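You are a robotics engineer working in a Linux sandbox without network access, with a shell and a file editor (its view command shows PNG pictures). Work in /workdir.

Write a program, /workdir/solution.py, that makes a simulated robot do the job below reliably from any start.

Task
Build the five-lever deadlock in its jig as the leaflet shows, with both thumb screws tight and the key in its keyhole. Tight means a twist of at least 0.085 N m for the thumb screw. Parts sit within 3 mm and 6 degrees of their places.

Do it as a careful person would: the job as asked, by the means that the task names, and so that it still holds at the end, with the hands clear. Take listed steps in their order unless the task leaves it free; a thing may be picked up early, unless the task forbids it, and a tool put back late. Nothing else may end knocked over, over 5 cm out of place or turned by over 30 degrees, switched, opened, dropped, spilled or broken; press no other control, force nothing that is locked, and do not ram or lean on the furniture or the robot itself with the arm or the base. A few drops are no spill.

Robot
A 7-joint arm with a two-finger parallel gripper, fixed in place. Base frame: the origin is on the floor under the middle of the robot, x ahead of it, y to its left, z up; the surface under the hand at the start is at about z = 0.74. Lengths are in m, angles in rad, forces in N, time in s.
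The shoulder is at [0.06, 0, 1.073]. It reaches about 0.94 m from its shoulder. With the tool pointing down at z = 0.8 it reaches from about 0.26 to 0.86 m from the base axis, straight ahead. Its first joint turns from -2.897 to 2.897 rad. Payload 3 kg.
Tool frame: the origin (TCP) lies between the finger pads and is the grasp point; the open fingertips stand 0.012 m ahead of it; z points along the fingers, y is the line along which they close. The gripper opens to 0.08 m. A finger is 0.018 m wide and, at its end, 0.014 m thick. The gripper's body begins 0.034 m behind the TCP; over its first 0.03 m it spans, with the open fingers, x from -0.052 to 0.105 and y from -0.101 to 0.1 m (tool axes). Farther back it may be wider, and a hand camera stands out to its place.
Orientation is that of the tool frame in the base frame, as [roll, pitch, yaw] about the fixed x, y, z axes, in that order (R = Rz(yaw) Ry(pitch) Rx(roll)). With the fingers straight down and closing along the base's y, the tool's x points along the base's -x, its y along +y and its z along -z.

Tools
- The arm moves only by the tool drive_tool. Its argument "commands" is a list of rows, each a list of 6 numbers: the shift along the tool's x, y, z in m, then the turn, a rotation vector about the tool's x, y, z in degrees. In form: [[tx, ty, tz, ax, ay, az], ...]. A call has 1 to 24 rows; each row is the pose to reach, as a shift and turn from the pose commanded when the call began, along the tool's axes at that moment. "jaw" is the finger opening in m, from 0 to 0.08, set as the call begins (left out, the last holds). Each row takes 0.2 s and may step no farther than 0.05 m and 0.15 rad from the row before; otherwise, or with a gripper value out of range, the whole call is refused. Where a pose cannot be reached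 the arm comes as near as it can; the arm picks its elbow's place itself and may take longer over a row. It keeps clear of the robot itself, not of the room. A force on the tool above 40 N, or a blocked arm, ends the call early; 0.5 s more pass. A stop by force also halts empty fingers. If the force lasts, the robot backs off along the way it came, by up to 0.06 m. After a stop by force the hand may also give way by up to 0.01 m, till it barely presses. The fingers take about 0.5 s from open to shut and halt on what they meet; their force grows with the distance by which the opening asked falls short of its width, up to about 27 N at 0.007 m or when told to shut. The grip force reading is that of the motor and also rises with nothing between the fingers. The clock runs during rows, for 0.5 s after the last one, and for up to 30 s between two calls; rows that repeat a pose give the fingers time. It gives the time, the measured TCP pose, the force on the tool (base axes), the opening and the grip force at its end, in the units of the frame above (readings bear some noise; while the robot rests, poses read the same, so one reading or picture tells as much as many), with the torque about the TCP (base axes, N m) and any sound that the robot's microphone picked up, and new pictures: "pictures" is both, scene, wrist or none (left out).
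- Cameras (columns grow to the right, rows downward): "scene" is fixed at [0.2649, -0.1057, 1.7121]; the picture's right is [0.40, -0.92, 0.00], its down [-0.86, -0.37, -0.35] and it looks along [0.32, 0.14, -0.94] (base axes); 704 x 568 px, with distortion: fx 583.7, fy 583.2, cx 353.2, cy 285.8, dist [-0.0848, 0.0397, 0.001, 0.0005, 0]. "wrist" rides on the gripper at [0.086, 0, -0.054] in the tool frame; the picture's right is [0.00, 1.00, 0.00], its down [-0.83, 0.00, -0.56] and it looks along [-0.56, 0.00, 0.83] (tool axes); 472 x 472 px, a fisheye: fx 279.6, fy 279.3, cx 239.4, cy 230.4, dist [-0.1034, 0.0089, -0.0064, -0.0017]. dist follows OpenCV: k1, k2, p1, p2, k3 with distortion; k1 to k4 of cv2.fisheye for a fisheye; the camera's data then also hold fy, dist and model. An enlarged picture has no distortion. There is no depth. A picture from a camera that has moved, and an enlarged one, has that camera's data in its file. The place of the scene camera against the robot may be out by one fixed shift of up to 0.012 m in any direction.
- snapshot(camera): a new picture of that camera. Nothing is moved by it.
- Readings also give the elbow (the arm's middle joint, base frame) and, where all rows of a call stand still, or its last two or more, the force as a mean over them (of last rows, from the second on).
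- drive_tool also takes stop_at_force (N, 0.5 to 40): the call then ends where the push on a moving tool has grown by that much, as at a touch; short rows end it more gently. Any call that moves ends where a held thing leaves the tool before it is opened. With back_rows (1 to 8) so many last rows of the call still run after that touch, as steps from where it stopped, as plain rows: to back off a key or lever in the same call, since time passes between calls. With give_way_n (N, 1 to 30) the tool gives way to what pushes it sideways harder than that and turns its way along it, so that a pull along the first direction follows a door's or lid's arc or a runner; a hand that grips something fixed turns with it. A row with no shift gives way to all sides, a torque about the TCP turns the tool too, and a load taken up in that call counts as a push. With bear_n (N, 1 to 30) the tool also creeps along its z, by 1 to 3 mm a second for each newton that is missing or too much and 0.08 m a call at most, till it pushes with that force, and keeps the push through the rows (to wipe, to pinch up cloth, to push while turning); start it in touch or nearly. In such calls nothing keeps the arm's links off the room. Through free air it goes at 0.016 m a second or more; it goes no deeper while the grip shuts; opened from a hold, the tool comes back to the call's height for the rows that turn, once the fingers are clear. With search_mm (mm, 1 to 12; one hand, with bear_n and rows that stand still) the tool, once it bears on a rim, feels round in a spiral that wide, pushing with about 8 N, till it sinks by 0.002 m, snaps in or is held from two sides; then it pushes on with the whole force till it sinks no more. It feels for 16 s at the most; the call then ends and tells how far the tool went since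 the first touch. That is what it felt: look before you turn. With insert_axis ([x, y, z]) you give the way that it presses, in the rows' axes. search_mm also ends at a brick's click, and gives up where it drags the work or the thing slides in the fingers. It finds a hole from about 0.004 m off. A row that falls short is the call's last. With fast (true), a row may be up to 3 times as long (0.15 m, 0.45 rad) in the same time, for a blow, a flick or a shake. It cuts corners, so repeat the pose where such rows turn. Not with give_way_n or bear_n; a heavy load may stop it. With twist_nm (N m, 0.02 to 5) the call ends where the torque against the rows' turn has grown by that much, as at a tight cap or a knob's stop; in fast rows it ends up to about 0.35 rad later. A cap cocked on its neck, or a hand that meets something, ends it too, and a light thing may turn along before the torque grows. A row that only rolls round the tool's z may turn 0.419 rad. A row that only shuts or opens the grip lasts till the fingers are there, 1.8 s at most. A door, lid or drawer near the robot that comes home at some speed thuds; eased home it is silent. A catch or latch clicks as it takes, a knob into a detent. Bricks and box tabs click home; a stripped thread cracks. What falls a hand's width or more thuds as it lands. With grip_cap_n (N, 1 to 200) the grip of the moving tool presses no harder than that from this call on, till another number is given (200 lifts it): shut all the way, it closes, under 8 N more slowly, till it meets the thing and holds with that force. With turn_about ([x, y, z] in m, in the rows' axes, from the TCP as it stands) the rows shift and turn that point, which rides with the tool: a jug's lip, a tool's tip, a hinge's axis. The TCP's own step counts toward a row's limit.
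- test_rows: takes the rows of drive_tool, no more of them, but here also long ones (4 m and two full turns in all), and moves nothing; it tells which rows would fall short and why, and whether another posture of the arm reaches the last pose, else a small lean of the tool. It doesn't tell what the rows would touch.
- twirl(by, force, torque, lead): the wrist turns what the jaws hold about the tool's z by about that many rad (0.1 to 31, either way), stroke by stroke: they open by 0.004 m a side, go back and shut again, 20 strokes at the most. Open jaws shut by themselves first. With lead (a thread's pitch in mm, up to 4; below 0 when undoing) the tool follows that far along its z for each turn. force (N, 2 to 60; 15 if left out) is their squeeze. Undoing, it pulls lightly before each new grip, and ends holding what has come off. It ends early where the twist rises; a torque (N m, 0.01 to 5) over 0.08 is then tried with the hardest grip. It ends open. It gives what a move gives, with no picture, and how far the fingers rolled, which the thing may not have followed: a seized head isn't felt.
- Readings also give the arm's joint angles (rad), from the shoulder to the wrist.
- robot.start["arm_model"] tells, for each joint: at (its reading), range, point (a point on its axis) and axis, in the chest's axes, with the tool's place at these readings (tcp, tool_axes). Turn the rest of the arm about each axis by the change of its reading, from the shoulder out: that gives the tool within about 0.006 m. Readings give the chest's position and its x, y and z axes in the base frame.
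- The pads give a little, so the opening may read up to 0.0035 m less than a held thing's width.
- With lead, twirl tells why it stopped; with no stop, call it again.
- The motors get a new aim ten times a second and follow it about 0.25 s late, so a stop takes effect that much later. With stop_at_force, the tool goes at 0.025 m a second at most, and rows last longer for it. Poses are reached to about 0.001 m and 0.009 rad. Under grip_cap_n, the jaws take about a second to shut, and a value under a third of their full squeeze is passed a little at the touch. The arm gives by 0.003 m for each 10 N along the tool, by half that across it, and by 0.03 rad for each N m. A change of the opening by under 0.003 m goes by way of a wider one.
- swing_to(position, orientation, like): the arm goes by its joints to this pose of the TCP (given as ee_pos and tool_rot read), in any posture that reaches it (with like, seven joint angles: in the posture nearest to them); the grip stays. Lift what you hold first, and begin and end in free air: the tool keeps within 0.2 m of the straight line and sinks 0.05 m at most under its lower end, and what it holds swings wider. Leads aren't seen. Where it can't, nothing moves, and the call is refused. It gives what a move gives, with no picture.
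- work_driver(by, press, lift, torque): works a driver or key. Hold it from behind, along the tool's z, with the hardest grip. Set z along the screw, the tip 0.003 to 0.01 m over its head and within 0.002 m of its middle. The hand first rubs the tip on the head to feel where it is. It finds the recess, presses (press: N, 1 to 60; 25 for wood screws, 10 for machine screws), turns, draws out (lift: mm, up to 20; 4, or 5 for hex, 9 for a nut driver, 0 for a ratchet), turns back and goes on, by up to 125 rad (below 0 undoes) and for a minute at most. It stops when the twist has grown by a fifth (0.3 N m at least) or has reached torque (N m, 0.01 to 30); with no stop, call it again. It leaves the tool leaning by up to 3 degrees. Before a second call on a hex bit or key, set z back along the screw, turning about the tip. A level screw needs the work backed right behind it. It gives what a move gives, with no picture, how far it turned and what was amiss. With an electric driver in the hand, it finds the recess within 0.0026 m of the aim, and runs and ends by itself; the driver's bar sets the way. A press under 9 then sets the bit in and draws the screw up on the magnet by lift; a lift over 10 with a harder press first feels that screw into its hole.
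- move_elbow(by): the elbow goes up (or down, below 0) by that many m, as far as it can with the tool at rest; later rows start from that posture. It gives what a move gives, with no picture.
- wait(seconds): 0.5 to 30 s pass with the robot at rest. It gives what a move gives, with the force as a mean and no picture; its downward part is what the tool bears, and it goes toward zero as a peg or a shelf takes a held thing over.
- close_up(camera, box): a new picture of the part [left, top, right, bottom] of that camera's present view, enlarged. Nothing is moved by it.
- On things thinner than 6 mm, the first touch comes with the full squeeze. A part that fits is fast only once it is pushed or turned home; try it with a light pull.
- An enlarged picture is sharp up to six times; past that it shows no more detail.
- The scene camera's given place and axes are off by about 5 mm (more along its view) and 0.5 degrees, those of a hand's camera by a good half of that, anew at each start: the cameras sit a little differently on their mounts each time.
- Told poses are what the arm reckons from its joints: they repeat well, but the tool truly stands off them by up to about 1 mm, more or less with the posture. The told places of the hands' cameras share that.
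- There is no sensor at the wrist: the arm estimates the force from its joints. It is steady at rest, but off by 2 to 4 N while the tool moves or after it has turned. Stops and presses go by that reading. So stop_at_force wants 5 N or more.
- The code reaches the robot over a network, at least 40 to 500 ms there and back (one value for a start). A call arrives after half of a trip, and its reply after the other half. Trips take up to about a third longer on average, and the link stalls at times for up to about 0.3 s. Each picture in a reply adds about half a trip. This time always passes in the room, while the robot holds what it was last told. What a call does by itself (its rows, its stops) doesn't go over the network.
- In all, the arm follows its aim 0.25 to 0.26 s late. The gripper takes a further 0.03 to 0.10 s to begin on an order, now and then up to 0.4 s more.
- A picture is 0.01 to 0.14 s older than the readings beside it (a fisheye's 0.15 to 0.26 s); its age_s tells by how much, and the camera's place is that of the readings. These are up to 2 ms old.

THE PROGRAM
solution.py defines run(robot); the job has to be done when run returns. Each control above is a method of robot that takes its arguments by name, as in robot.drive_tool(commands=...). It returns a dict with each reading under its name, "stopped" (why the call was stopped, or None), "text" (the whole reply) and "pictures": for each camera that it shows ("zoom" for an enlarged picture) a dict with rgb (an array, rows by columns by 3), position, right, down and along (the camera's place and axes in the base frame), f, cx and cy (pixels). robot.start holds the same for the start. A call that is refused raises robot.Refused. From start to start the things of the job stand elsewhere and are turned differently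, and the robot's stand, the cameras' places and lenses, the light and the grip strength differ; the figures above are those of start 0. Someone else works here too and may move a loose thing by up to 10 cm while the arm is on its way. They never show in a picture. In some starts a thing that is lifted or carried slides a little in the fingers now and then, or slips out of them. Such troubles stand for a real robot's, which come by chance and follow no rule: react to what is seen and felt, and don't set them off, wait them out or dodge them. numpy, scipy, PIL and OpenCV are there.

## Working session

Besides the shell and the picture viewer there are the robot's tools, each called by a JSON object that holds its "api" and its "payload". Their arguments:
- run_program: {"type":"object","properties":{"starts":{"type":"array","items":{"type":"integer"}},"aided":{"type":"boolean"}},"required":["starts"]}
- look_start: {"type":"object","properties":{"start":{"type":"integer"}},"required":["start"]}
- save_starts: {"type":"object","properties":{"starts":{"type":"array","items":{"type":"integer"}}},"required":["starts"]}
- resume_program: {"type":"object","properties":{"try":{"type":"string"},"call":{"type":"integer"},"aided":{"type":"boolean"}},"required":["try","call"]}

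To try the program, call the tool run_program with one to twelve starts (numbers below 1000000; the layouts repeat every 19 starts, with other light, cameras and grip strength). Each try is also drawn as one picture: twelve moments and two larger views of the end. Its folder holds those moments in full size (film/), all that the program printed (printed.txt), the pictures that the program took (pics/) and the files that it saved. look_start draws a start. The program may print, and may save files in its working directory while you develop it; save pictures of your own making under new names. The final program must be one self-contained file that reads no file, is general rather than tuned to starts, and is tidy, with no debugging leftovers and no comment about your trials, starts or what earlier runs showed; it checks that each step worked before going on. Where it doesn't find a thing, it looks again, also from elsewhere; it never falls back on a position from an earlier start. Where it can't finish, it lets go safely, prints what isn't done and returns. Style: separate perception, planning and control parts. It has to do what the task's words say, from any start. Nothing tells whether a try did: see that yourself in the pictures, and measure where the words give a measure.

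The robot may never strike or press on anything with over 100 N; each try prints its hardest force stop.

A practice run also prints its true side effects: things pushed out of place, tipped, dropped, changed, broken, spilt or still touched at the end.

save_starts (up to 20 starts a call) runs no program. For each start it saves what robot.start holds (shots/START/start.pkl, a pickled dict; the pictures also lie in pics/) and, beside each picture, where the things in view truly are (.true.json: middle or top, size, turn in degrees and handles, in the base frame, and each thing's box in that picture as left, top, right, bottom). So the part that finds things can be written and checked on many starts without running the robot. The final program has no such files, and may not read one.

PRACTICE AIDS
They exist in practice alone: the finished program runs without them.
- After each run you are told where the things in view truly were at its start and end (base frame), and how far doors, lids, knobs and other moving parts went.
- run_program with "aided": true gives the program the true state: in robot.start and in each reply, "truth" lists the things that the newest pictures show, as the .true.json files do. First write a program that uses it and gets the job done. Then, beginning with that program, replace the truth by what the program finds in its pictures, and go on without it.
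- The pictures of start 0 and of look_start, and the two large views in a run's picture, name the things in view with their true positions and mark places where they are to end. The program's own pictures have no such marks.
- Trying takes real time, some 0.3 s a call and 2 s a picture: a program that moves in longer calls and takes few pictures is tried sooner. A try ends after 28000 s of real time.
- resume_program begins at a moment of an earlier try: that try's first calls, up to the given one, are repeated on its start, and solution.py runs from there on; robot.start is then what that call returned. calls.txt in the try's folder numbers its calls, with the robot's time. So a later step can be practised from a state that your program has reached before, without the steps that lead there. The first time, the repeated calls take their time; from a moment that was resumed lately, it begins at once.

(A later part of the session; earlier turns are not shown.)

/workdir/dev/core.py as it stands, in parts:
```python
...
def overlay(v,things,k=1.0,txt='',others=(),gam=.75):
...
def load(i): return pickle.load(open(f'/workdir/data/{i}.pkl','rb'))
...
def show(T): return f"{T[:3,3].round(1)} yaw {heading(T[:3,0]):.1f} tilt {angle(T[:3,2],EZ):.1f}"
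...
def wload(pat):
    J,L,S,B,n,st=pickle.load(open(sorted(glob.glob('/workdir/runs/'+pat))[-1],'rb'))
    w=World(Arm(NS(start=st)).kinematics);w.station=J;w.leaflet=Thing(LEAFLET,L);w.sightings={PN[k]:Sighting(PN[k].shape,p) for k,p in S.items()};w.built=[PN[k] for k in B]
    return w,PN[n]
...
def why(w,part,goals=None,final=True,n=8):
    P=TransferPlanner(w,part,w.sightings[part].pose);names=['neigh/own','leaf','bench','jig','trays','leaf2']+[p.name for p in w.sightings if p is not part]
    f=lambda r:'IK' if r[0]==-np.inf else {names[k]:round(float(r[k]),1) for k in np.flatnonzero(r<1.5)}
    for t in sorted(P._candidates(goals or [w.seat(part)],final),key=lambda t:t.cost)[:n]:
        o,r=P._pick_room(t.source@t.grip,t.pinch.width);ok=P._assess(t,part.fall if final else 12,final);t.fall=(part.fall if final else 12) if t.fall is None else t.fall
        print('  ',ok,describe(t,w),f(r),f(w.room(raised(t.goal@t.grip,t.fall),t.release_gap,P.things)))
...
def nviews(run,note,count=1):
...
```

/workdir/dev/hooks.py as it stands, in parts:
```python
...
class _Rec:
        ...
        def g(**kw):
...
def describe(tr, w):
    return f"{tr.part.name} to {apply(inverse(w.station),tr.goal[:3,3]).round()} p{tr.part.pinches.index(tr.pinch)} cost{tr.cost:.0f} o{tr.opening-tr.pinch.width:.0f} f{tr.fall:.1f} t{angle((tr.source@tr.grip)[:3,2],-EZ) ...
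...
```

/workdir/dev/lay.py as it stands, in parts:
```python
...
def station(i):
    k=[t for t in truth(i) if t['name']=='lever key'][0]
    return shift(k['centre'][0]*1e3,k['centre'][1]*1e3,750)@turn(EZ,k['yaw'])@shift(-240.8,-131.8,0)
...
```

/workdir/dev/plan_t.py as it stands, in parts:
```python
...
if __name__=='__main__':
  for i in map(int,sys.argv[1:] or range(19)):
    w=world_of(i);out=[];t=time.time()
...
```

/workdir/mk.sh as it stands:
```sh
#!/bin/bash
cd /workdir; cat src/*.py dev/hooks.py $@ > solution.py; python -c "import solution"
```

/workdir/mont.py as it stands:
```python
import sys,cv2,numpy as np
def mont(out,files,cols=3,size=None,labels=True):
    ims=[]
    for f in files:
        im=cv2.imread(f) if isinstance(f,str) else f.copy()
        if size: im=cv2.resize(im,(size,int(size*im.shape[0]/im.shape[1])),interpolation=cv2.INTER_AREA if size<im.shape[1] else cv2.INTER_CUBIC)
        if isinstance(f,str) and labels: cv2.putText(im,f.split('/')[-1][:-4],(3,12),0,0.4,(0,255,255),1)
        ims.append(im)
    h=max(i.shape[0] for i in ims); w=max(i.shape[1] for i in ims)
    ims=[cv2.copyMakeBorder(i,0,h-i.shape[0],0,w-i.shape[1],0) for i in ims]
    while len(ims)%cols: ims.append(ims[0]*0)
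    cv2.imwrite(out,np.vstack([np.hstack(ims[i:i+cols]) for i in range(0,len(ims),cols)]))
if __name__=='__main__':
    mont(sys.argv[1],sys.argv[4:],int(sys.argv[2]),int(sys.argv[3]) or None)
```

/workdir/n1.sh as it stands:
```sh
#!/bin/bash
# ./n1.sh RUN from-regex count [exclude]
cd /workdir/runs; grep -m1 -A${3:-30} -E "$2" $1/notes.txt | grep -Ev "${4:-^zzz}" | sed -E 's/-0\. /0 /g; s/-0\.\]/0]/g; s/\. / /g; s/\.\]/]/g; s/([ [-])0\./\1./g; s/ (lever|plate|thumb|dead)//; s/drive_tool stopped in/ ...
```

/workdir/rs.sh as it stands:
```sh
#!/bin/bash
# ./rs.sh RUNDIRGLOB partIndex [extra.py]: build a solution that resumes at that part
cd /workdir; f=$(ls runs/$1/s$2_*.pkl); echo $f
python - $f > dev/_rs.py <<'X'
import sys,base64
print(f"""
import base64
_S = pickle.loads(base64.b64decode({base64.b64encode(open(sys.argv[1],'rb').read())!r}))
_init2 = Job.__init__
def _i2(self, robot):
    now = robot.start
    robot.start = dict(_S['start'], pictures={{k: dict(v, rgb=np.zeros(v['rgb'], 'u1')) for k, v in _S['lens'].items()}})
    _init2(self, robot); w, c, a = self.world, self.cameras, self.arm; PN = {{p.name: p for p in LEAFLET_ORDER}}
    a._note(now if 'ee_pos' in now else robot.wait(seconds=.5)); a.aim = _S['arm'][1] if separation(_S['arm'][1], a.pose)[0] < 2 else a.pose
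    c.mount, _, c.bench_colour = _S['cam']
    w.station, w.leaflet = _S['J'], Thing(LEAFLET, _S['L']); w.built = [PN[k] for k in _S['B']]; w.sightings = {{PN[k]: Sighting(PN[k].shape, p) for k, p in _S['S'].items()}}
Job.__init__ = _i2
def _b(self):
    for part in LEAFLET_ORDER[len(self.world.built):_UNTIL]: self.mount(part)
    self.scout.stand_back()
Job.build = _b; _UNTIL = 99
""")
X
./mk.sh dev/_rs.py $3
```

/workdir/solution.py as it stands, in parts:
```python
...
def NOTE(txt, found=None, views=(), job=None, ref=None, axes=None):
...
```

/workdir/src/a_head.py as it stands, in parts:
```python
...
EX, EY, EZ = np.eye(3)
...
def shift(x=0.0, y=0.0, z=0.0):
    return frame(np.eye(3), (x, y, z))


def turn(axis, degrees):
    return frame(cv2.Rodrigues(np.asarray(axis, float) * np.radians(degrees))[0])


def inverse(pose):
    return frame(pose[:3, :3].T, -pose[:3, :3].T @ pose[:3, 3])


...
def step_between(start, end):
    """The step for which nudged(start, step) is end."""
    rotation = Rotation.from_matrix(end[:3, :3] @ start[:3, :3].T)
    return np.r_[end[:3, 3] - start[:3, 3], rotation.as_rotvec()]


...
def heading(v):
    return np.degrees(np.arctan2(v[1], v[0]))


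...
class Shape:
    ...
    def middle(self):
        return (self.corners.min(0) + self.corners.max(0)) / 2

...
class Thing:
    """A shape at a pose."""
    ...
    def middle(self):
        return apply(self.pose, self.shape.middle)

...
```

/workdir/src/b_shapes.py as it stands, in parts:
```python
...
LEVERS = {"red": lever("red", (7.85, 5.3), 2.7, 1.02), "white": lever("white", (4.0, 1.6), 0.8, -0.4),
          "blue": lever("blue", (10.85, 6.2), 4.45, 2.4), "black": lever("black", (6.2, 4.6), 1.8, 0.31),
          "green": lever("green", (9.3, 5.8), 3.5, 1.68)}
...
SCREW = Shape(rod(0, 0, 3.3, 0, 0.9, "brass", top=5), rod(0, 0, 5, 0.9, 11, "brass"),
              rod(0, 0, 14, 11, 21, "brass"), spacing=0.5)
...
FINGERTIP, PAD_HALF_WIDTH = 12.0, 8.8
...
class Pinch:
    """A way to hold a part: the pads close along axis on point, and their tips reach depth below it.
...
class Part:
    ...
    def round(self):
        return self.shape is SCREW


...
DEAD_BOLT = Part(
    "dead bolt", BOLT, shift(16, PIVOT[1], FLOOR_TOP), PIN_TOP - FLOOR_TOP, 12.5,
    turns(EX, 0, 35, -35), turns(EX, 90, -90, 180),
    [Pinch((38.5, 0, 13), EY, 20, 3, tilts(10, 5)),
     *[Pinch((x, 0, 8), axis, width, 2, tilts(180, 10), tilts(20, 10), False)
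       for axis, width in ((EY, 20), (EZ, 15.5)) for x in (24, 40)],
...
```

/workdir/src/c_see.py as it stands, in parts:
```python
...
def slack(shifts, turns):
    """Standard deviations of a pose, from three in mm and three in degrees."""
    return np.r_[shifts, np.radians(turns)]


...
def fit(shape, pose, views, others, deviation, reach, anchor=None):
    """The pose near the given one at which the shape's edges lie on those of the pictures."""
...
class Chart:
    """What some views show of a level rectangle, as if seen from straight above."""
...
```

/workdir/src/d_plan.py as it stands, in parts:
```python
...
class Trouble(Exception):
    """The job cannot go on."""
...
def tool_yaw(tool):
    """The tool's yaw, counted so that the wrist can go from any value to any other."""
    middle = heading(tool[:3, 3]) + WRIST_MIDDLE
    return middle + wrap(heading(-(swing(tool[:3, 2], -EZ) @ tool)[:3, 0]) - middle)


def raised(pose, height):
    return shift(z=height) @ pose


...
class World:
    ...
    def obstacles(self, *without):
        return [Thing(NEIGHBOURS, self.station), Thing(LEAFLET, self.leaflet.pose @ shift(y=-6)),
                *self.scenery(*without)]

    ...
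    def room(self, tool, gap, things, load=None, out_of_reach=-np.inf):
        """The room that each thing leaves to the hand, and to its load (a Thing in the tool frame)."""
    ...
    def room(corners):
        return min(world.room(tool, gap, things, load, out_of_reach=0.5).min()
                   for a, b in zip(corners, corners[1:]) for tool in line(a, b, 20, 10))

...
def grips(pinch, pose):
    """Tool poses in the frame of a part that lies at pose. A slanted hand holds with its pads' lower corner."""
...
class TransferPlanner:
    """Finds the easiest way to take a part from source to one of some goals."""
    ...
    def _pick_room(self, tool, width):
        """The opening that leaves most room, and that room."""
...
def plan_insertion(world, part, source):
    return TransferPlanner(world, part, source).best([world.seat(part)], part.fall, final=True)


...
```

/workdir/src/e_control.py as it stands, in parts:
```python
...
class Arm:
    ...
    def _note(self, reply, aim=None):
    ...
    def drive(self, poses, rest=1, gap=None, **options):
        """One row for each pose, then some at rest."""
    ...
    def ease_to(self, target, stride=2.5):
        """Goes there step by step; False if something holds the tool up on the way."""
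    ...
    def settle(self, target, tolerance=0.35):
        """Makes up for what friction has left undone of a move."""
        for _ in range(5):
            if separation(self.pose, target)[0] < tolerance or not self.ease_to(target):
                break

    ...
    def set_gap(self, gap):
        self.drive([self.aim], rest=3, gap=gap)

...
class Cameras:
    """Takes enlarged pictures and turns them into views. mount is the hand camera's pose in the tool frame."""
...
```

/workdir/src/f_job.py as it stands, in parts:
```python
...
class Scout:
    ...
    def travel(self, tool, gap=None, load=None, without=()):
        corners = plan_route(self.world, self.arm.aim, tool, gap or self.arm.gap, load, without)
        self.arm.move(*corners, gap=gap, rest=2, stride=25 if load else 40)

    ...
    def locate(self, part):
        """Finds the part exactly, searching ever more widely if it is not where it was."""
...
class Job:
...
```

```bash
cd /workdir && cat > dev/x8.py <<'E'

def _x(self, part):
    arm, w, f = self.arm, self.world, self.fitter; J = w.station
    self.scout.locate(DEAD_BOLT); seen = w.sightings[DEAD_BOLT]
    pinch = Pinch((32, 0, 8), EY, 20, 2)
    grip = min(grips(pinch, seen.pose), key=lambda g: g[0, 0])
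    tool = seen.pose @ grip
    self.scout.travel(raised(tool, 25), gap=30); arm.ease_to(tool, 5); arm.settle(tool)
    def wait(s):
        T = arm.aim; r = arm._note(arm.robot.wait(seconds=s)); arm.aim = T; return r
    r = wait(1); F0 = arm.force; arm.set_gap(0); B = seen.pose; T0 = arm.pose; M0 = np.array(r['wrist_torque'])
    def go(T, t):
        arm.drive([T], rest=2); arm.aim = T; r = wait(.5)
        print(f"{t} F{(arm.force - F0) @ B[:3,:3]} M{10*(np.array(r['wrist_torque'])-M0) @ B[:3,:3]} d{step_between(T0, arm.pose)[:3] @ B[:3,:3]} {np.degrees(step_between(T0, arm.pose)[3:]) @ B[:3,:3]} g{arm.gap:.1f}")
    try:
        for z in (4, 8, 12, 15, 8, 0):
            go(raised(T0, z), f"z{z}")
        c = B @ shift(32, 0, 1.5)
        for a in (3, 6, 10, 0, -3, -6, -10, 0):
            go(c @ turn(EX, a) @ inverse(c) @ T0, f"roll{a}")
    except Mishap as e: print(e)
    raise Trouble('x')
Job.mount = _x
Job.give_up = Job.report = lambda *a: None
E
./rs.sh 022_start52 00 dev/x8.py
```

```text
runs/022_start52/s00_32.pkl
```

{"api": "resume_program", "payload": {"try": "022_start52", "call": 32}}

```text
start 52: the program ran to its end; ended at 93 s after 28 calls; force stops 0; side effects: none; picture: runs/027_start52/film.png
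truly, at the start (base frame, m): lock case middle [0.331, 0.535, 0.76], turned -174.0 degrees; bolt keep middle [0.621, 0.538, 0.75], turned -152.0 degrees; dead bolt middle [0.536, 0.487, 0.758], turned -160.0 degrees; red lever middle [0.691, 0.339, 0.759], turned -45.0 degrees; white lever middle [0.586, 0.356, 0.759], turned -46.0 degrees; blue lever middle [0.73, 0.381, 0.759], turned -43.0 degrees; black lever middle [0.647, 0.295, 0.759], turned -45.0 degrees; green lever middle [0.635, 0.389, 0.759], turned -49.0 degrees; spacer plate middle [0.678, 0.435, 0.759], turned -50.0 degrees; cover plate middle [0.454, 0.689, 0.759], turned -45.0 degrees; lever key middle [0.773, 0.409, 0.784], turned -45.0 degrees; thumb screw middle [0.557, 0.606, 0.75], turned -71.0 degrees; thumb screw middle [0.406, 0.411, 0.75], turned -53.0 degrees; detent ring middle [0.621, 0.123, 0.752], turned -45.0 degrees; contact rotor middle [0.66, 0.083, 0.757], turned -45.0 degrees; face cap middle [0.679, 0.164, 0.753], turned -45.0 degrees
truly, at the end (base frame, m): lock case middle [0.331, 0.535, 0.76], turned -174.0 degrees; bolt keep middle [0.621, 0.538, 0.75], turned -152.0 degrees; dead bolt middle [0.536, 0.488, 0.758], turned -162.0 degrees; red lever middle [0.691, 0.339, 0.759], turned -45.0 degrees; white lever middle [0.586, 0.356, 0.759], turned -46.0 degrees; blue lever middle [0.73, 0.381, 0.759], turned -43.0 degrees; black lever middle [0.647, 0.295, 0.759], turned -45.0 degrees; green lever middle [0.635, 0.389, 0.759], turned -49.0 degrees; spacer plate middle [0.678, 0.435, 0.759], turned -50.0 degrees; cover plate middle [0.454, 0.689, 0.759], turned -45.0 degrees; lever key middle [0.773, 0.409, 0.784], turned -45.0 degrees; thumb screw middle [0.557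, 0.606, 0.75], turned -71.0 degrees; thumb screw middle [0.406, 0.411, 0.75], turned -53.0 degrees; deadlock leaflet middle [0.788, 0.628, 0.873], turned -43.0 degrees; rivet middle [0.269, 0.687, 0.765], turned -45.0 degrees; rivet middle [0.303, 0.721, 0.765], turned -45.0 degrees
z4 F[ 1.9 -3.2 -9.8] M[-2.9  1.8 -1.4] d[ 0.1 -0.4  0.2] [-0.  -0.1 -0.2] g19.7
z8 F[ -0.8  -4.3 -14.5] M[-1.5  1.7 -2.7] d[ 0.1 -0.8  0.6] [-0.  -0.2 -0.5] g19.7
z12 F[ -6.7  -8.5 -23.9] M[-0.5  0.5 -3.9] d[ 0.6 -1.   1.7] [-0.  -0.2 -0.6] g19.7
z15 F[ 1.2 -0.1  2.6] M[ 1.7  1.2 -0.9] d[-0.4  0.  15.1] [ 0.2  0.1 -0.1] g0.0
stopped in row 1: the held thing left the tool; the commanded pose is now the measured one
sim 93 s, cpu 1 s, 28 calls
```

```bash
cd /workdir/runs && for p in "dead bolt" "red" "white" "blue" "black" "green" spacer cover key; do echo "$p: $(grep -h "seat $p" 022_*/notes.txt | sed -E 's/.* d\[/[/; s/-0\. /0 /g; s/-0\.\]/0]/g; s/\. / /g; s/\.\]/]/g; s/([ [-])0\./\1./g' | tr '\n' ' ')"; done; cd ..; ./n1.sh 022_start48 "PLAN dead bolt" 60 "hover"
```

```text
dead bolt: [0 -.2 .4][0 0 -.1] [-.1 -.2 .5][0 0 .3] [-.9 -.3 .4][0 0 .1] [.1 -.7 -.2][0 0 -.2] [-1.3 0 .2][0 0 -.1] [-2.5 .1 -.7][0 0 .4] [-.4 -.2 .2][0 0 .2] [.4 -.2 .1][0 0 .2] [-.5 .6 -.9][0 0 .5] [.2 -.3 .2][0 0 .2] 
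red: [.2 .1 .6][0 0 -.5] [.5 -.3 .5][0 0 -1.8] [-.1 -.1 .2][0 0 -.2] [.7 -.5 .5][0 0 -.5] [.3 0 .3][0 0 -2.9] [0 -.6 .4][0 0 -1.4] [.1 -.2 .3][0 0 .2] [.4 -.3 .4][0 0 -.4] [-.4 -.2 .1][0 0 .3] [.3 -.3 .4][0 0 -.2] 
white: [.1 0 .3][0 0 -.7] [-.4 -.7 .7][0 0 1.2] [-.6 -.7 .7][0 0 .6] [.5 .2 .2][0 0 -.7] [.5 .4 .4][0 0 0] [-.1 .2 .4][0 0 .1] [-.1 .2 .2][0 0 .2] [.4 .1 .2][0 0 -.5] [-.5 -.6 .4][0 0 .8] [.4 -.3 .3][0 0 -.2] 
blue: [.1 -.1 .3][0 0 -.3] [0 -.5 .5][0 0 .5] [-.7 -.9 .3][0 0 .6] [.3 -.5 .2][0 0 -.3] [.5 -.3 .1][0 0 .3] [.3 -.1 .6][0 0 -.5] [-.6 -.3 .5][0 0 .8] [-.4 -.1 .2][0 0 .3] 
black: [0 -.3 .6][0 0 -.4] [-.2 -.4 .5][0 0 .4] [-.8 -1 .4][0 0 .7] [.1 .9 .1][0 0 -.8] [-.2 0 .2][0 0 -.7] [.4 -.4 .5][0 0 -.9] [.2 -.3 .1][0 0 .5] [-.2 -.2 .6][0 0 0] 
green: [-.6 -.9 .6][0 0 -.2] [-.2 -.2 .4][0 0 -.1] [-.8 -.6 .3][0 0 .1] [.2 .3 -.2][0 0 -.3] [.2 -.1 .2][0 0 .1] [-.4 0 .3][0 0 0] [-.5 0 0][0 0 -.2] [-.4 -.2 .4][0 0 .2] 
spacer: [-.5 -.6 .3][0 0 .3] [-.3 -.3 .4][0 0 .2] [-.7 -.8 .5][0 0 .5] [-.2 0 0][0 0 -.6] [-.5 -.2 .2][0 0 .3] [-.4 .1 .1][0 0 -.2] [-.6 .2 .5][0 0 1.2] [-.7 -.2 .5][0 0 .2] 
cover: [-.5 -.3 .8][0 0 -.4] [0 -.4 .8][0 0 .1] [-.6 0 .8][0 0 .1] [-.7 .2 .6][0 0 -.2] [-.4 .3 .5][0 0 -.3] [-.7 -.3 .9][0 0 -.2] [-.1 -.3 .8][0 0 -.4] 
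key: [-.2 -.6 -.1][.2 .1 -.8] [-.2 -.6 .1][0 0 -1.3] [-.1 -.4 -.3][0 .1 -.9] [0 -1.2 .3][.1 .1 -.2] [0 -1 -.1][-.2 .2 -.4] 
53 c180 PLAN bolt to [15 6 2] p0 cost8 o14 f12.5 t5/5 y-29/90
55 c192 gripped err[-.1 0 -.4][.2 .1 0] F[.3 -.7 1.6] gap 19.5
56 c194 in hand bolt e0.64 f0.95 d[.6 .1 -.5][.2 .3 0]
57 c197 in hand bolt e0.65 f0.95 d[.7 0 -.5][-.3 .2 0]
58 c198 base e0.69 f0.91 d[-.3 .1 0][0 0 .1]
59 c198 MISHAP the bolt sits too awkwardly in the fingers
60 c200 STOPPED  row 2: the held thing left the tool F[-.4, .1, -1.0]
61 c206 inspect bolt e0.71 f0.97 [-1.3 171.4 -10.2] y-118.3 t0.0
62 c206 PLAN bolt to [15 6 2] p0 cost8 o14 f12.5 t5/5 y-28/90
64 c218 gripped err[.3 .4 -.1][.3 -.1 -.1] F[1.3 -.3 .7] gap 19.5
65 c220 in hand bolt e0.64 f0.95 d[-.4 -.1 -.2][.1 .2 -.1]
66 c223 in hand bolt e0.64 f0.95 d[.5 -.1 -.3][-.1 .2 0]
67 c224 base e0.70 f0.86 d[-.1 -.1 -.1][0 0 .1]
68 c230 above err[-.3 0 24.3][.1 .3 .4] F[2.1 1.1 .3] gap 19.5
69 c236 down 12.8 False err[.3 -.2 12.4][.1 .2 .4] F[.6 1.7 .7] gap 19.5
70 c237 in hand bolt e0.59 f0.92 d[.7 -.1 -.5][-.1 0 0]
71 c243 inspect bolt e0.62 f0.98 [14.2 6.1 2.7] y0.2 t0.7
72 c243 seat bolt e0.62 f0.98 d[-1.3 0 .2][0 0 -.1]
73 c247 inspect red e0.83 f0.97 [203.6 17.7 8.2] y-4.8 t0.6
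74 c247 PLAN red to [-27 6 6] p0 cost11 o14 f18.1 t24/24 y85/90
76 c260 gripped err[-.2 -.2 -.1][0 -.1 -.4] F[1.1 1.3 2.9] gap 23.0
77 c262 in hand red e0.82 f1.00 d[-.3 .2 -.1][.1 .1 -.1]
78 c264 in hand red e0.87 f1.00 d[.2 0 -.6][.2 -3.6 .1]
79 c265 base e0.64 f0.91 d[.1 -.1 .1][0 0 0]
80 c269 above err[0 0 21.7][.2 -.1 -.1] F[2.6 1.3 .6] gap 23.0
81 c271 down 18.4 False err[-.1 0 18.6][.2 -.1 -.1] F[.9 1.8 1.1] gap 23.0
82 c272 in hand red e0.87 f1.00 d[0 0 0][.1 -.1 .1]
83 c278 inspect red e0.76 f0.98 [-26.2 5.8 5.8] y-2.6 t0.9
84 c278 seat red e0.76 f0.98 d[.3 0 .3][0 0 -2.9]
85 c282 inspect white e0.83 f0.94 [136.1 -42.3 8.2] y0.2 t0.5
86 c282 PLAN white to [-27 6 8] p0 cost8 o14 f15.7 t0/0 y90/90
88 c295 gripped err[-.2 -.3 .1][0 0 .1] F[-.5 2.8 -.5] gap 23.0
89 c297 in hand white e0.81 f0.48 d[.2 .2 -.1][-.1 .2 .1]
90 c299 in hand white e0.82 f0.80 d[.2 0 -.1][-.2 .1 0]
91 c300 base e0.60 f0.95 d[.3 -.2 0][0 0 0]
92 c304 above err[.3 0 19.3][-.1 .2 -.3] F[1.1 2 .9] gap 23.0
93 c306 down 15.8 False err[.4 0 16.2][.1 .2 .2] F[2.1 1.8 1.4] gap 23.0
94 c307 in hand white e0.83 f0.78 d[0 0 -.1][-.1 -.1 0]
95 c313 inspect white e0.80 f0.96 [-26 6.2 8.3] y0.2 t0.9
96 c313 seat white e0.80 f0.96 d[.5 .4 .4][0 0 0]
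97 c317 inspect blue e0.80 f0.94 [210.1 81.4 8.2] y0.1 t0.5
98 c317 PLAN blue to [-27 6 10] p0 cost12 o9 f13.3 t24/24 y90/90
100 c332 gripped err[.2 0 .2][.2 .5 .1] F[2.1 2.9 2.1] gap 23.0
101 c334 in hand blue e0.84 f0.96 d[-.1 -.1 -.1][-.2 -.3 -.4]
102 c336 in hand blue e0.81 f0.97 d[.1 0 -.1][-.3 .1 -.1]
103 c337 base e0.62 f0.93 d[.2 -.3 0][0 0 0]
104 c346 above err[-.1 0 16.9][0 0 -.2] F[1 .4 1.3] gap 23.0
105 c349 down 12.8 False err[0 -.6 12.6][0 0 .4] F[.7 .8 1.5] gap 23.0
106 c350 in hand blue e0.85 f0.96 d[0 0 0][-.3 -.1 -.1]
107 c356 inspect blue e0.84 f0.94 [-26.1 5.5 12.4] y0.5 t11.0
108 c356 PLAN blue to [135 -42 8] p36 cost48 o9 f2.3 t17/15 y92/90
110 c370 gripped err[0 -2.8 -1.5][-.6 -.2 -.3] F[1.4 -5.3 2.2] gap 11.8
111 c370 MISHAP the fingers have missed the blue
112 c376 inspect blue e0.05 f0.00 [-26.3 13.5 16.5] y-4.2 t8.8
113 c380 around blue e0.62 f0.89 [-27.1 -40.2 4.8] y-4.5 t80.7
```

```bash
cd /workdir; ./n1.sh 022_start49 "PLAN dead bolt" 12 "hover"; grep -h "in hand dead bolt" runs/022_start{1,40,45,46,51,53,54,55}/notes.txt | sed -E 's/.* e0/e/; s/-0\. /0 /g; s/-0\.\]/0]/g; s/\. / /g; s/\.\]/]/g; s/([ [-])0\./\1./g; s/ f[0-9.]+//' | tr '\n' ' '; python mont.py pics/a.png 4 400 runs/022_start48/n070_0.jpg runs/022_start48/n071_0.jpg runs/022_start48/n107_0.jpg runs/022_start48/n107_1.jpg
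```

```text
41 c118 PLAN bolt to [15 6 2] p0 cost8 o14 f10.1 t10/10 y74/90
43 c130 gripped err[-.1 0 -.1][-.1 0 -.1] F[-1.3 2.1 -7.5] gap 19.2
44 c132 in hand bolt e0.68 f0.99 d[.6 -.2 -.4][.4 .5 .2]
45 c134 in hand bolt e0.66 f0.99 d[.7 0 -.4][.2 .3 0]
46 c135 base e0.73 f0.95 d[0 -.6 0][0 -.1 .1]
47 c144 above err[.3 .4 24.6][.1 -.1 .3] F[-.3 1.8 -9.7] gap 19.2
48 c151 down 11.9 False err[-.1 -.2 12][-.2 -.1 -.1] F[-1.6 3 -10] gap 19.2
49 c152 in hand bolt e0.59 f0.95 d[1.3 .1 -.3][0 -.3 -.1]
50 c158 inspect bolt e0.61 f0.98 [12.8 6.3 1.8] y0.7 t1.4
51 c158 seat bolt e0.61 f0.98 d[-2.5 .1 -.7][0 0 .4]
52 c162 inspect red e0.82 f0.97 [208.6 18.4 8.3] y-4.0 t1.0
53 c162 PLAN red to [-27 6 6] p0 cost12 o14 f18.4 t24/24 y86/90
e.66 d[-.1 .3 -.5][.1 .1 0] e.67 d[0 0 -.3][0 .1 -.1] e.66 d[0 -.1 .1][-.1 .2 -.1] e.69 d[-3.8 .2 -.1][.7 -14.3 -.6] e.79 d[-.3 -.4 -.2][.4 -.7 .4] e.67 d[0 -.2 -.2][-.1 .2 0] e.68 d[.1 0 -.3][0 -.1 0] e.67 d[0 0 -.2][-.1 0 0] e.64 d[-.6 -.4 -.1][-.1 -.3 0] e.60 d[1.7 0 -1.3][0 1 0] e.56 d[.8 0 -.6][.1 .4 0] e.77 d[-.1 -.2 -.6][-.2 -.6 -.4] e.71 d[.2 .1 -.4][-.1 .8 .4] e.65 d[.1 -.1 -.2][-.1 -.1 -.6] e.68 d[0 0 0][.1 .2 0] e.67 d[0 0 .1][0 0 .1] e.63 d[.3 -.1 -.2][0 -.1 .1] e.64 d[.1 0 -.2][0 .2 0] e.67 d[0 0 0][0 0 -.1] e.70 d[2 -.2 -.6][-.1 .5 -.1] e.69 d[.5 0 -.3][-.2 .2 0] e.63 d[-.3 0 .6][-.4 -.6 0] e.62 d[-.3 -.6 .4][.2 -.2 .2] e.53 d[.8 1.7 -.7][.7 3.9 -.6] e.61 d[.6 .3 -.6][0 .1 .1] e.66 d[1.4 .1 -1][0 .3 0] e.62 d[0 .3 0][-.1 0 -.4] e.64 d[1.7 0 -1.3][0 .9 0] e.57 d[.2 -.5 -.5][-.3 .4 .2] e.65 d[1.4 0 -1.2][-.2 .7 0] e.65 d[.2 .1 -.2][.3 1.6 .3] e.60 d[-.2 0 -1.2][-.1 -2 0] e.64 d[.4 -.4 -1.3][.2 -.1 .1] e.62 d[.1 0 -.4][.3 -.1 0] e.64 d[.1 -.1 -.1][-.1 -.1 -.1] e.70 d[-1 0 -.1][-.8 -2.5 -1.4] e.67 d[-.1 -.2 -.5][-.2 .3 -.1] e.65 d[.2 0 -.6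][.1 .5 .1] e.63 d[0 0 0][0 -.1 0] 
```

View /workdir/pics/a.png

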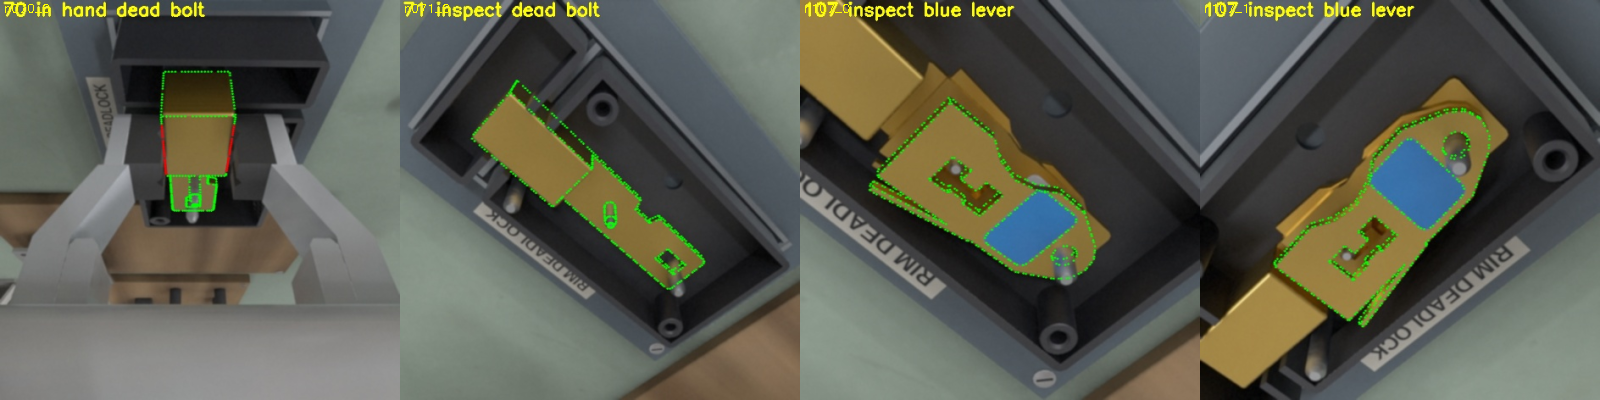

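```bash
cd /workdir; ./n1.sh 022_start54 "seat cover" 75 "hover|survey|above|base" | head -60; echo; ./n1.sh 022_start1 "seat thumb screw 1" 22 "hover"
```

```text
196 c689 seat cover e0.75 f0.99 d[-.7 -.3 .9][0 0 -.2]
197 c693 inspect screw 1 e0.73 f0.97 [49.4 -100.2 -10.7] y-60.3 t0.8
198 c693 PLAN screw 1 to [-42 22 12] p0 cost4 o14 f1.1 t0/0 y27/30
200 c705 gripped err[-.2 .2 .1][.2 0 .2] F[1.3 1.1 -1.3] gap 13.0
201 c707 in hand screw 1 e0.86 f0.98 d[-.1 0 -.7][-.1 .8 0]
202 c709 in hand screw 1 e0.87 f0.99 d[-.2 0 .1][-.1 0 0]
205 c720 down 2.4 True err[-.2 -.5 4.8][-.1 .1 .3] F[2.3 -.7 4.5] gap 13.0
206 c722 in hand screw 1 e0.85 f1.00 d[.5 0 -.3][.1 .6 0]
207 c728 inspect screw 1 e0.66 f0.87 [-41.9 21.2 16] y46.8 t0.7
208 c759 twirl h4.05 2.10 True err[1.8 -.5 -.4][0 0 -68.4] F[2.3 .9 -4.2] gap 21.4
209 c773 inspect screw 1 e0.68 f0.90 [-41.5 22.5 11] y-.1 t0.6
210 c773 seat screw 1 e0.68 f0.90 d[.6 .4 -1][0 0 .1]
211 c777 inspect screw 2 e0.75 f0.99 [-100.2 -27.6 -14.2] y43.6 t0.7
212 c777 PLAN screw 2 to [40 -21 12] p0 cost6 o14 f1.1 t0/0 y63/30
214 c790 gripped err[.2 .1 .4][.1 .1 .3] F[3.5 .3 -3.4] gap 13.0
215 c792 in hand screw 2 e0.53 f0.85 d[-.1 -.2 -.9][.1 .3 0]
216 c794 in hand screw 2 e0.54 f0.84 d[.1 0 0][.1 .1 0]
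219 c810 down 1.7 False err[-.1 .7 1.8][0 -.1 .1] F[3.7 .6 -1.9] gap 13.0
220 c811 in hand screw 2 e0.76 f1.00 d[.4 -.1 -.2][.1 .2 0]
221 c817 inspect screw 2 e0.64 f0.92 [41.3 -22.7 43.6] y44.0 t179.6
222 c817 PLAN screw 2 to [42 -107 -3] p4 cost61 o14 f6.4 t45/45 y26/134
224 c826 MISHAP the fingers cannot get at the screw 2
225 c833 inspect screw 2 e0.64 f0.92 [41.2 -22.7 43.4] y44.0 t179.7
226 c833 PLAN screw 2 to [42 -107 -3] p4 cost65 o14 f6.6 t45/45 y198/134
228 c847 gripped err[-.3 .1 -.1][0 0 -.3] F[3 -.4 -3.2] gap 12.7
229 c849 in hand screw 2 e0.65 f0.86 d[.3 -.1 -.6][.3 .4 -.3]
230 c866 inspect screw 2 e0.73 f0.93 [43.3 -106.1 -4.2] y133.1 t89.4
231 c866 PLAN screw 2 to [40 -21 12] p3 cost29 o14 f8.0 t19/70 y133/150
233 c879 gripped err[.5 .2 .1][-.2 -.1 0] F[2.6 .5 -3.8] gap 12.7
234 c881 in hand screw 2 e0.80 f1.00 d[-1.7 .2 7.6][.2 14.3 -.1]
235 c884 in hand screw 2 e0.92 f1.00 d[-.9 0 -.2][0 -2.4 0]
238 c897 down 1.6 True err[-.4 -.2 4.3][.3 .1 .4] F[5.1 1.1 2.6] gap 12.7
239 c899 in hand screw 2 e0.88 f1.00 d[.1 0 1][0 2.4 0]
240 c906 inspect screw 2 e0.72 f0.77 [68.1 -13 22.5] y43.0 t179.1
241 c906 MISHAP the hand cannot get at the screw 2
242 c911 inspect screw 2 e0.77 f0.87 [68 -12.9 22.3] y45.8 t179.7
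243 c911 MISHAP the hand cannot get at the screw 2
244 c916 inspect screw 2 e0.78 f0.87 [68 -12.8 22] y41.5 t179.7
245 c916 MISHAP the hand cannot get at the screw 2
246 c921 inspect screw 2 e0.77 f0.85 [68 -12.9 22.4] y42.3 t179.8
247 c921 MISHAP the hand cannot get at the screw 2
248 c926 inspect screw 2 e0.76 f0.84 [68.2 -13.1 22.9] y42.0 t179.7
249 c926 MISHAP the hand cannot get at the screw 2

159 c579 seat screw 1 e0.66 f0.89 d[1.1 .4 -.2][0 0 -.5]
160 c581 inspect screw 2 e0.76 f1.00 [231.7 238.2 -11.6] y47.0 t1.0
161 c581 PLAN screw 2 to [40 -21 12] p1 cost14 o14 f0.8 t25/25 y29/30
162 c581 MISHAP there is no free way for the hand
163 c584 inspect screw 2 e0.77 f0.99 [231.4 238 -11.6] y49.0 t1.0
164 c584 MISHAP the hand cannot get at the screw 2
165 c587 inspect screw 2 e0.77 f0.99 [231.3 238.1 -11.4] y49.6 t0.9
166 c587 MISHAP the hand cannot get at the screw 2
167 c590 inspect screw 2 e0.76 f0.99 [231.4 238.1 -11.2] y49.5 t0.8
168 c590 PLAN screw 2 to [40 -21 12] p1 cost14 o14 f0.8 t25/25 y31/30
169 c590 MISHAP there is no free way for the hand
170 c593 inspect screw 2 e0.76 f1.00 [231.5 238.2 -11.5] y53.6 t0.8
171 c593 PLAN screw 2 to [40 -21 12] p3 cost15 o14 f0.0 t20/20 y22/30
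172 c593 MISHAP there is no free way for the hand
173 c596 inspect screw 2 e0.77 f0.99 [231.5 237.9 -11.2] y48.8 t0.9
174 c596 PLAN screw 2 to [40 -21 12] p1 cost14 o14 f0.8 t25/25 y30/30
175 c596 MISHAP there is no free way for the hand
176 c599 inspect screw 2 e0.75 f0.99 [231.4 238.1 -11.5] y48.9 t0.9
177 c599 PLAN screw 2 to [200 -140 -10] p1 cost35 o14 f0.0 t25/25 y37/37
178 c599 MISHAP there is no free way for the hand
179 c602 inspect screw 2 e0.76 f1.00 [231.1 238.1 -11.6] y50.7 t0.9
180 c602 MISHAP the hand cannot get at the screw 2
181 c605 inspect screw 2 e0.76 f1.00 [231.5 238.4 -11.6] y49.8 t0.9
```

```bash
cd /workdir/dev; cat > t.py <<'E'
from core import *
run='022_start54'
v=nviews(run,234)[0]; w,part=wload(run+'/w230*')
tr=plan_insertion(w,part,w.sightings[part].pose); print(describe(tr,w))
held=Thing(SCREW,inverse(tr.grip)); ims=[]
pose, anchor = v.tool @ held.pose, v.tool @ shift(z=FINGERTIP - 2)
snug = slack((2, 0.7, 1.5), (0.7, 4, 0.7))
ims.append(overlay(v,[Thing(SCREW,pose)],.9))
for k,r in ((1,4),(.3,2),(.3,1.5)):
    f=fit(SCREW,pose,[v],(),snug*k,r,anchor); d=step_between(held.pose,inverse(v.tool)@f.pose); print(k,r,f.edges,f.faces,d[:3],np.degrees(d[3:]));ims.append(overlay(v,[f],.9))
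cv2.imwrite('../pics/a.png',np.hstack(ims[:3]))
E
python t.py
```

```text
thumb screw 2 to [ 40. -21.  12.] p3 cost29 o14 f8.0 t19/70 y133/150 
1 4 0.6135695493666526 1.0 [-2.56 -0.1   4.88] [0.   7.23 0.11]
0.3 2 0.6742937567315556 0.8888888888888888 [-0.31 -0.06 -0.4 ] [-0.01 -0.47 -0.02]
0.3 1.5 0.67429028398951 0.8888888888888888 [-0.31 -0.06 -0.39] [-0.01 -0.47 -0.02]
```

View /workdir/pics/a.png

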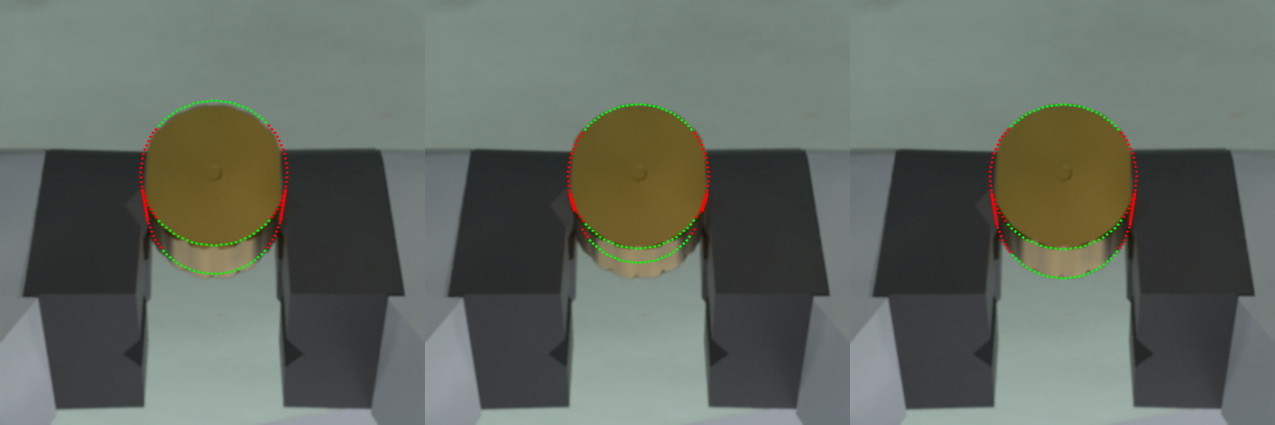

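```bash
cd /workdir; ls runs/022_start54 | grep -v -E "jpg|pkl"; df -h . | tail -1; du -sh runs; cp -r src src_022; cd dev; cat > replay.py <<'E'
import os;os.environ['OMP_NUM_THREADS']=os.environ['OPENBLAS_NUM_THREADS']='1'
import glob,pickle,sys
SRC=sys.argv[1]
for _f in sorted(glob.glob(f'/workdir/{SRC}/*.py')): exec(compile(open(_f).read(),_f,'exec'))
NAMES={id(v):k for k,v in list(globals().items()) if isinstance(v,Shape)}; NAMES.update({id(v):f'LEVERS["{k}"]' for k,v in LEVERS.items()})
th=lambda t:(NAMES[id(t.shape)],t.pose)
class End(BaseException): pass
class R:
    class Refused(Exception): pass
    def __init__(s,st,L): s.start,s.L,s.k=st,L,0
    def __getattr__(s,n):
        def g(**kw):
            if s.k>=len(s.L) or s.L[s.k][0]!=n: raise End()
            r=s.L[s.k][2]; s.k+=1
            if isinstance(r,str): raise s.Refused(r)
            return r
        return g
_look=Cameras.look
def look(self,*a):
    v=_look(self,*a); v.k=self.robot.k-1; v.gap=round(self.arm.gap); return v
Cameras.look=look
vw=lambda v:(v.k,v.pose,v.bench_colour,v.tool,v.gap)
_f=find_in_hand
def find_in_hand(held,view,others):
    r=_f(held,view,others); C.append(('hand',th(held),vw(view),[th(t) for t in others],(r.pose,r.edges,r.faces))); return r
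_s=search; _c=Chart.__init__
def ci(self,views,plane,half,ignored=()): _c(self,views,plane,half,ignored); self.ign=ignored
Chart.__init__=ci
def search(part,chart,others,hints=(),tumbled=False):
    r=_s(part,chart,others,hints,tumbled); C.append(('search',part.name,([vw(v) for v in chart.views],chart.plane,chart.half_size,[th(t) for t in chart.ign]),[th(t) for t in others],hints,tumbled,(r.pose,r.edges,r.faces))); return r
for run_ in sys.argv[2:]:
    C=[]; r=R(*pickle.load(open(f'/workdir/runs/{run_}/log.pkl','rb')))
    if run_=='022_start54': r.L=r.L[:907]
    try: run(r)
    except End: pass
    print(run_,r.k,len(r.L),len(C),flush=True); pickle.dump(C,open(f'/workdir/runs/{run_}/cases.pkl','wb'))
E
(python replay.py src_022 022_start{40,45,48,49,51,1} > r1.txt 2>&1 &  python replay.py src_022 022_start{53,55,54,52,56,46} > r2.txt 2>&1; wait); cat r1.txt r2.txt
```

```text
calls.txt
film
film.png
notes.txt
pics
printed.txt
solution.py
/dev/vda        252G  7.9G   74G  10% /
5.9G	runs
Traceback (most recent call last):
  File "/workdir/dev/replay.py", line 34, in <module>
    try: run(r)
         ~~~^^^
  File "/workdir/src_022/f_job.py", line 424, in run
    job.build()
    ~~~~~~~~~^^
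  File "/workdir/src_022/f_job.py", line 400, in build
    self.scout.calibrate()
    ~~~~~~~~~~~~~~~~~~~~^^
  File "/workdir/src_022/f_job.py", line 61, in calibrate
    NOTE("jig", jig, views, self)
    ^^^^
NameError: name 'NOTE' is not defined
Traceback (most recent call last):
  File "/workdir/dev/replay.py", line 34, in <module>
    try: run(r)
         ~~~^^^
  File "/workdir/src_022/f_job.py", line 424, in run
    job.build()
    ~~~~~~~~~^^
  File "/workdir/src_022/f_job.py", line 400, in build
    self.scout.calibrate()
    ~~~~~~~~~~~~~~~~~~~~^^
  File "/workdir/src_022/f_job.py", line 61, in calibrate
    NOTE("jig", jig, views, self)
    ^^^^
NameError: name 'NOTE' is not defined
```

```bash
cd /workdir/dev; python - <<'E'
s=open('replay.py').read()
s=s.replace("""SRC=sys.argv[1]
for _f in sorted(glob.glob(f'/workdir/{SRC}/*.py')): exec(compile(open(_f).read(),_f,'exec'))""","""exec(open(f'/workdir/runs/{sys.argv[1]}/solution.py').read().split('# ---- dev hooks')[0]); NOTE=lambda *a:0""").replace("sys.argv[2:]","sys.argv[1:]")
s=s.replace("    if run_=='022_start54': r.L=r.L[:907]\n","    r.L=r.L[:{'022_start54':907,'022_start1':582}.get(run_)]\n")
open('replay.py','w').write(s)
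E
rm -r ../src_022; (python replay.py 022_start{40,45,48,49,51,1} > r1.txt 2>&1 &  python replay.py 022_start{53,55,54,52,56,46} > r2.txt 2>&1 &) ; cd ..; ./n1.sh 022_start46 "seat spacer" 32 "survey|above"; ./n1.sh 022_start40 "inspect dead bolt" 42 "survey|above|hover|base|gripped"
```

```text
168 c582 seat spacer e0.75 f0.94 d[-.2 0 0][0 0 -.6]
169 c586 inspect cover e0.73 f0.94 [-177.3 95.1 8.1] y-.6 t0.2
170 c586 PLAN cover to [156 51 8] p18 cost29 o9 f0.0 t30/30 y-89/181
171 c589 hover cover e0.88 f0.99 d[-.2 .6 -.2][-.1 0 .1]
172 c599 gripped err[-.1 -.4 -.3][.1 0 .1] F[.4 1.2 -.8] gap 59.4
173 c601 in hand cover e0.86 f0.98 d[.1 -.2 .1][-.3 0 -.2]
174 c601 MISHAP the cover sits too awkwardly in the fingers
175 c616 inspect cover e0.74 f0.94 [-177.5 95.1 8.2] y-.8 t0.2
176 c616 PLAN cover to [156 51 8] p18 cost29 o5 f2.3 t21/21 y90/1
177 c618 hover cover e0.65 f0.94 d[1.1 -.3 -.2][0 0 0]
178 c633 gripped err[-1 -.7 .4][0 -.3 -.2] F[-2 1.2 2.2] gap 58.9
179 c635 in hand cover e0.74 f0.91 d[-.8 .3 0][-.3 -.5 -.4]
180 c636 STOPPED  row 5: the held thing left the tool F[-.4, 1.7, -3.3]
181 c636 MISHAP stopped in row 5: the held thing left the tool
182 c642 inspect cover e0.09 f0.64 [-131.5 133.6 3.7] y-11.4 t7.0
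183 c646 around cover e0.62 f0.92 [-148 131.7 4.7] y-19.0 t18.6
184 c650 inspect cover e0.63 f0.95 [-147.2 131.5 3.6] y-18.9 t17.7
185 c650 MISHAP the hand cannot get at the cover
186 c655 inspect cover e0.56 f0.92 [-147.2 131.4 3.7] y-18.9 t17.7
187 c655 MISHAP the hand cannot get at the cover
188 c660 inspect cover e0.56 f0.93 [-147.3 131.3 3.7] y-18.9 t17.7
189 c660 MISHAP the hand cannot get at the cover
190 c665 inspect cover e0.56 f0.93 [-147.3 131.5 3.7] y-18.9 t17.7
191 c665 MISHAP the hand cannot get at the cover
192 c670 inspect cover e0.58 f0.93 [-147.4 131.5 3.8] y-18.9 t17.7
193 c670 MISHAP the hand cannot get at the cover
194 c675 inspect cover e0.56 f0.93 [-147.5 131.3 3.7] y-19.0 t17.7
195 c675 MISHAP the hand cannot get at the cover
196 c680 inspect cover e0.56 f0.93 [-147.2 131.4 3.8] y-18.9 t17.7
197 c680 MISHAP the hand cannot get at the cover
40 c117 inspect bolt e0.65 f0.99 [-56 170.2 -10.3] y14.9 t0.4
41 c117 PLAN bolt to [-25 -160 -10] p15 cost47 o5 f0.0 t40/40 y165/75
43 c129 MISHAP the fingers cannot get at the bolt
44 c135 inspect bolt e0.65 f0.99 [-54.6 170.4 -10.1] y15.5 t0.4
45 c135 PLAN bolt to [-25 -160 -10] p14 cost28 o14 f0.0 t40/40 y150/60
48 c151 in hand bolt e0.69 f1.00 d[-3.8 .2 -.1][.7 -14.3 -.6]
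49 c151 MISHAP the bolt sits too awkwardly in the fingers
50 c167 inspect bolt e0.67 f0.97 [-53.3 171.8 -10.1] y12.5 t0.4
51 c167 PLAN bolt to [-25 -160 -10] p8 cost47 o14 f0.0 t40/40 y-122/13
53 c178 MISHAP the fingers cannot get at the bolt
54 c184 inspect bolt e0.67 f0.96 [-52.9 169.9 -9.9] y12.9 t0.4
55 c184 PLAN bolt to [-25 -160 -10] p8 cost50 o5 f0.0 t40/40 y-122/13
58 c201 in hand bolt e0.79 f1.00 d[-.3 -.4 -.2][.4 -.7 .4]
59 c217 inspect bolt e0.68 f0.98 [-27.4 -159.9 -9.9] y147.7 t0.4
60 c217 PLAN bolt to [16 7 2] p0 cost9 o14 f12.3 t5/5 y58/-90
63 c231 in hand bolt e0.67 f1.00 d[0 -.2 -.2][-.1 .2 0]
64 c234 in hand bolt e0.68 f1.00 d[.1 0 -.3][0 -.1 0]
67 c250 down 12.3 False err[.2 0 12.2][.2 .2 .2] F[-1.8 -.1 .1] gap 19.4
68 c251 in hand bolt e0.67 f1.00 d[0 0 -.2][-.1 0 0]
69 c257 inspect bolt e0.61 f0.98 [15.7 6.4 3] y0.0 t0.9
70 c257 seat bolt e0.61 f0.98 d[-.1 -.2 .5][0 0 .3]
71 c261 inspect red e0.81 f0.97 [209.8 20.6 8.4] y-.1 t0.8
72 c261 PLAN red to [-26 7 5] p0 cost11 o14 f18.1 t24/24 y90/90
75 c276 in hand red e0.86 f0.99 d[.1 .4 -.2][-.2 0 -.3]
76 c278 in hand red e0.84 f1.00 d[.1 0 -.1][.1 .1 -.1]
79 c289 down 18.0 False err[.2 -.2 18.1][-.1 0 .2] F[-.3 -.8 2.7] gap 22.8
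80 c290 in hand red e0.84 f0.99 d[.1 0 -.1][0 -.1 .1]
81 c296 inspect red e0.76 f0.98 [-25.7 6.4 6] y-2.0 t1.2
82 c296 seat red e0.76 f0.98 d[.5 -.3 .5][0 0 -1.8]
```

```bash
cd /workdir/dev; cat > t.py <<'E'
from core import *
w,part=wload('022_start46/w169*'); print(show(w.station),show(inverse(w.station)@w.leaflet.pose),np.linalg.norm(w.sightings[part].middle[:2]),heading(w.sightings[part].middle)-w.facing, w.kinematics.points[1])
why(w,part,n=3)
P=TransferPlanner(w,part,w.sightings[part].pose);names=['neigh/own','leaf','bench','jig','trays','leaf2']+[p.name for p in w.sightings if p is not part]
f=lambda r:'IK' if r[0]==-np.inf else {names[k]:round(float(r[k]),1) for k in np.flatnonzero(r<4)}
for g in grips(part.pinches[0],P.source):
    t=P.source@g; print(round(tool_yaw(t)-w.facing),(t[:3,2]@w.station[:3,:3]).round(2),f(P._pick_room(t,60)[1]))
w,part=wload('022_start1/w160*'); print(show(w.station),show(inverse(w.station)@w.leaflet.pose),np.linalg.norm(w.sightings[part].middle[:2]),heading(w.sightings[part].middle)-w.facing)
why(w,part,n=2); tr=plan_insertion(w,part,w.sightings[part].pose); t=tr.source@tr.grip
names=['neigh/own','leaf','bench','jig','trays','leaf2']+[p.name for p in w.sightings]
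for h in (3,30,50,70,100,140): print(h,f(w.room(raised(t,h),28,w.obstacles(),out_of_reach=3.9)) if 0 else f(w.room(raised(t,h),28,w.obstacles())))
E
python t.py; cd ..; python mont.py pics/a.png 2 700 runs/022_start46/film/$(ls runs/022_start46/film | tail -1) runs/022_start1/film/$(ls runs/022_start1/film | tail -1); ls runs/022_start1/film
```

```text
[369.9 628.2 750.9] yaw -44.6 tilt 0.0 [-35.7 215.2 -10. ] yaw 2.5 tilt 0.0 877.2938765233055 23.900845899718874 [  60.1     0.02 1073.  ]
   False cover plate to [-0.  0. 21.] p0 cost1 o14 f0.0 t0/0 y89/90  IK {}
   False cover plate to [-0.  0. 21.] p0 cost1 o14 f0.0 t5/5 y89/90  IK {}
   False cover plate to [-0.  0. 21.] p0 cost1 o14 f0.0 t5/5 y89/90  IK {}
-91 [ 0.26 -0.   -0.97] IK
-91 [ 0.17 -0.   -0.98] IK
-91 [ 0.09 -0.   -1.  ] IK
-91 [ 0.  0. -1.] IK
-91 [-0.09  0.   -1.  ] IK
-91 [-0.17  0.   -0.98] IK
-91 [-0.26  0.   -0.97] IK
89 [-0.26  0.   -0.97] IK
89 [-0.17  0.   -0.98] IK
89 [-0.09  0.   -1.  ] IK
89 [ 0.  0. -1.] IK
89 [ 0.09 -0.   -1.  ] IK
89 [ 0.17 -0.   -0.98] IK
89 [ 0.26 -0.   -0.97] IK
[335.  591.8 749.8] yaw -44.8 tilt 0.0 [-63.8 208.2 -10. ] yaw -1.5 tilt 0.0 895.8921048705985 -3.363617823355817
   False thumb screw 2 to [ 40. -21.  12.] p0 cost0 o14 f0.0 t0/0 y9/30  IK {'cover plate': 0.2}
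   False thumb screw 2 to [ 40. -21.  12.] p0 cost0 o14 f0.0 t0/0 y29/30  IK {'cover plate': 0.2}
3 {'neigh/own': 2.6}
30 {}
50 {}
70 {}
100 {}
140 {}
00_0s.png
01_38s.png
02_91s.png
03_130s.png
04_188s.png
05_264s.png
06_331s.png
07_460s.png
08_638s.png
09_787s.png
10_990s.png
11_1141s.png
```

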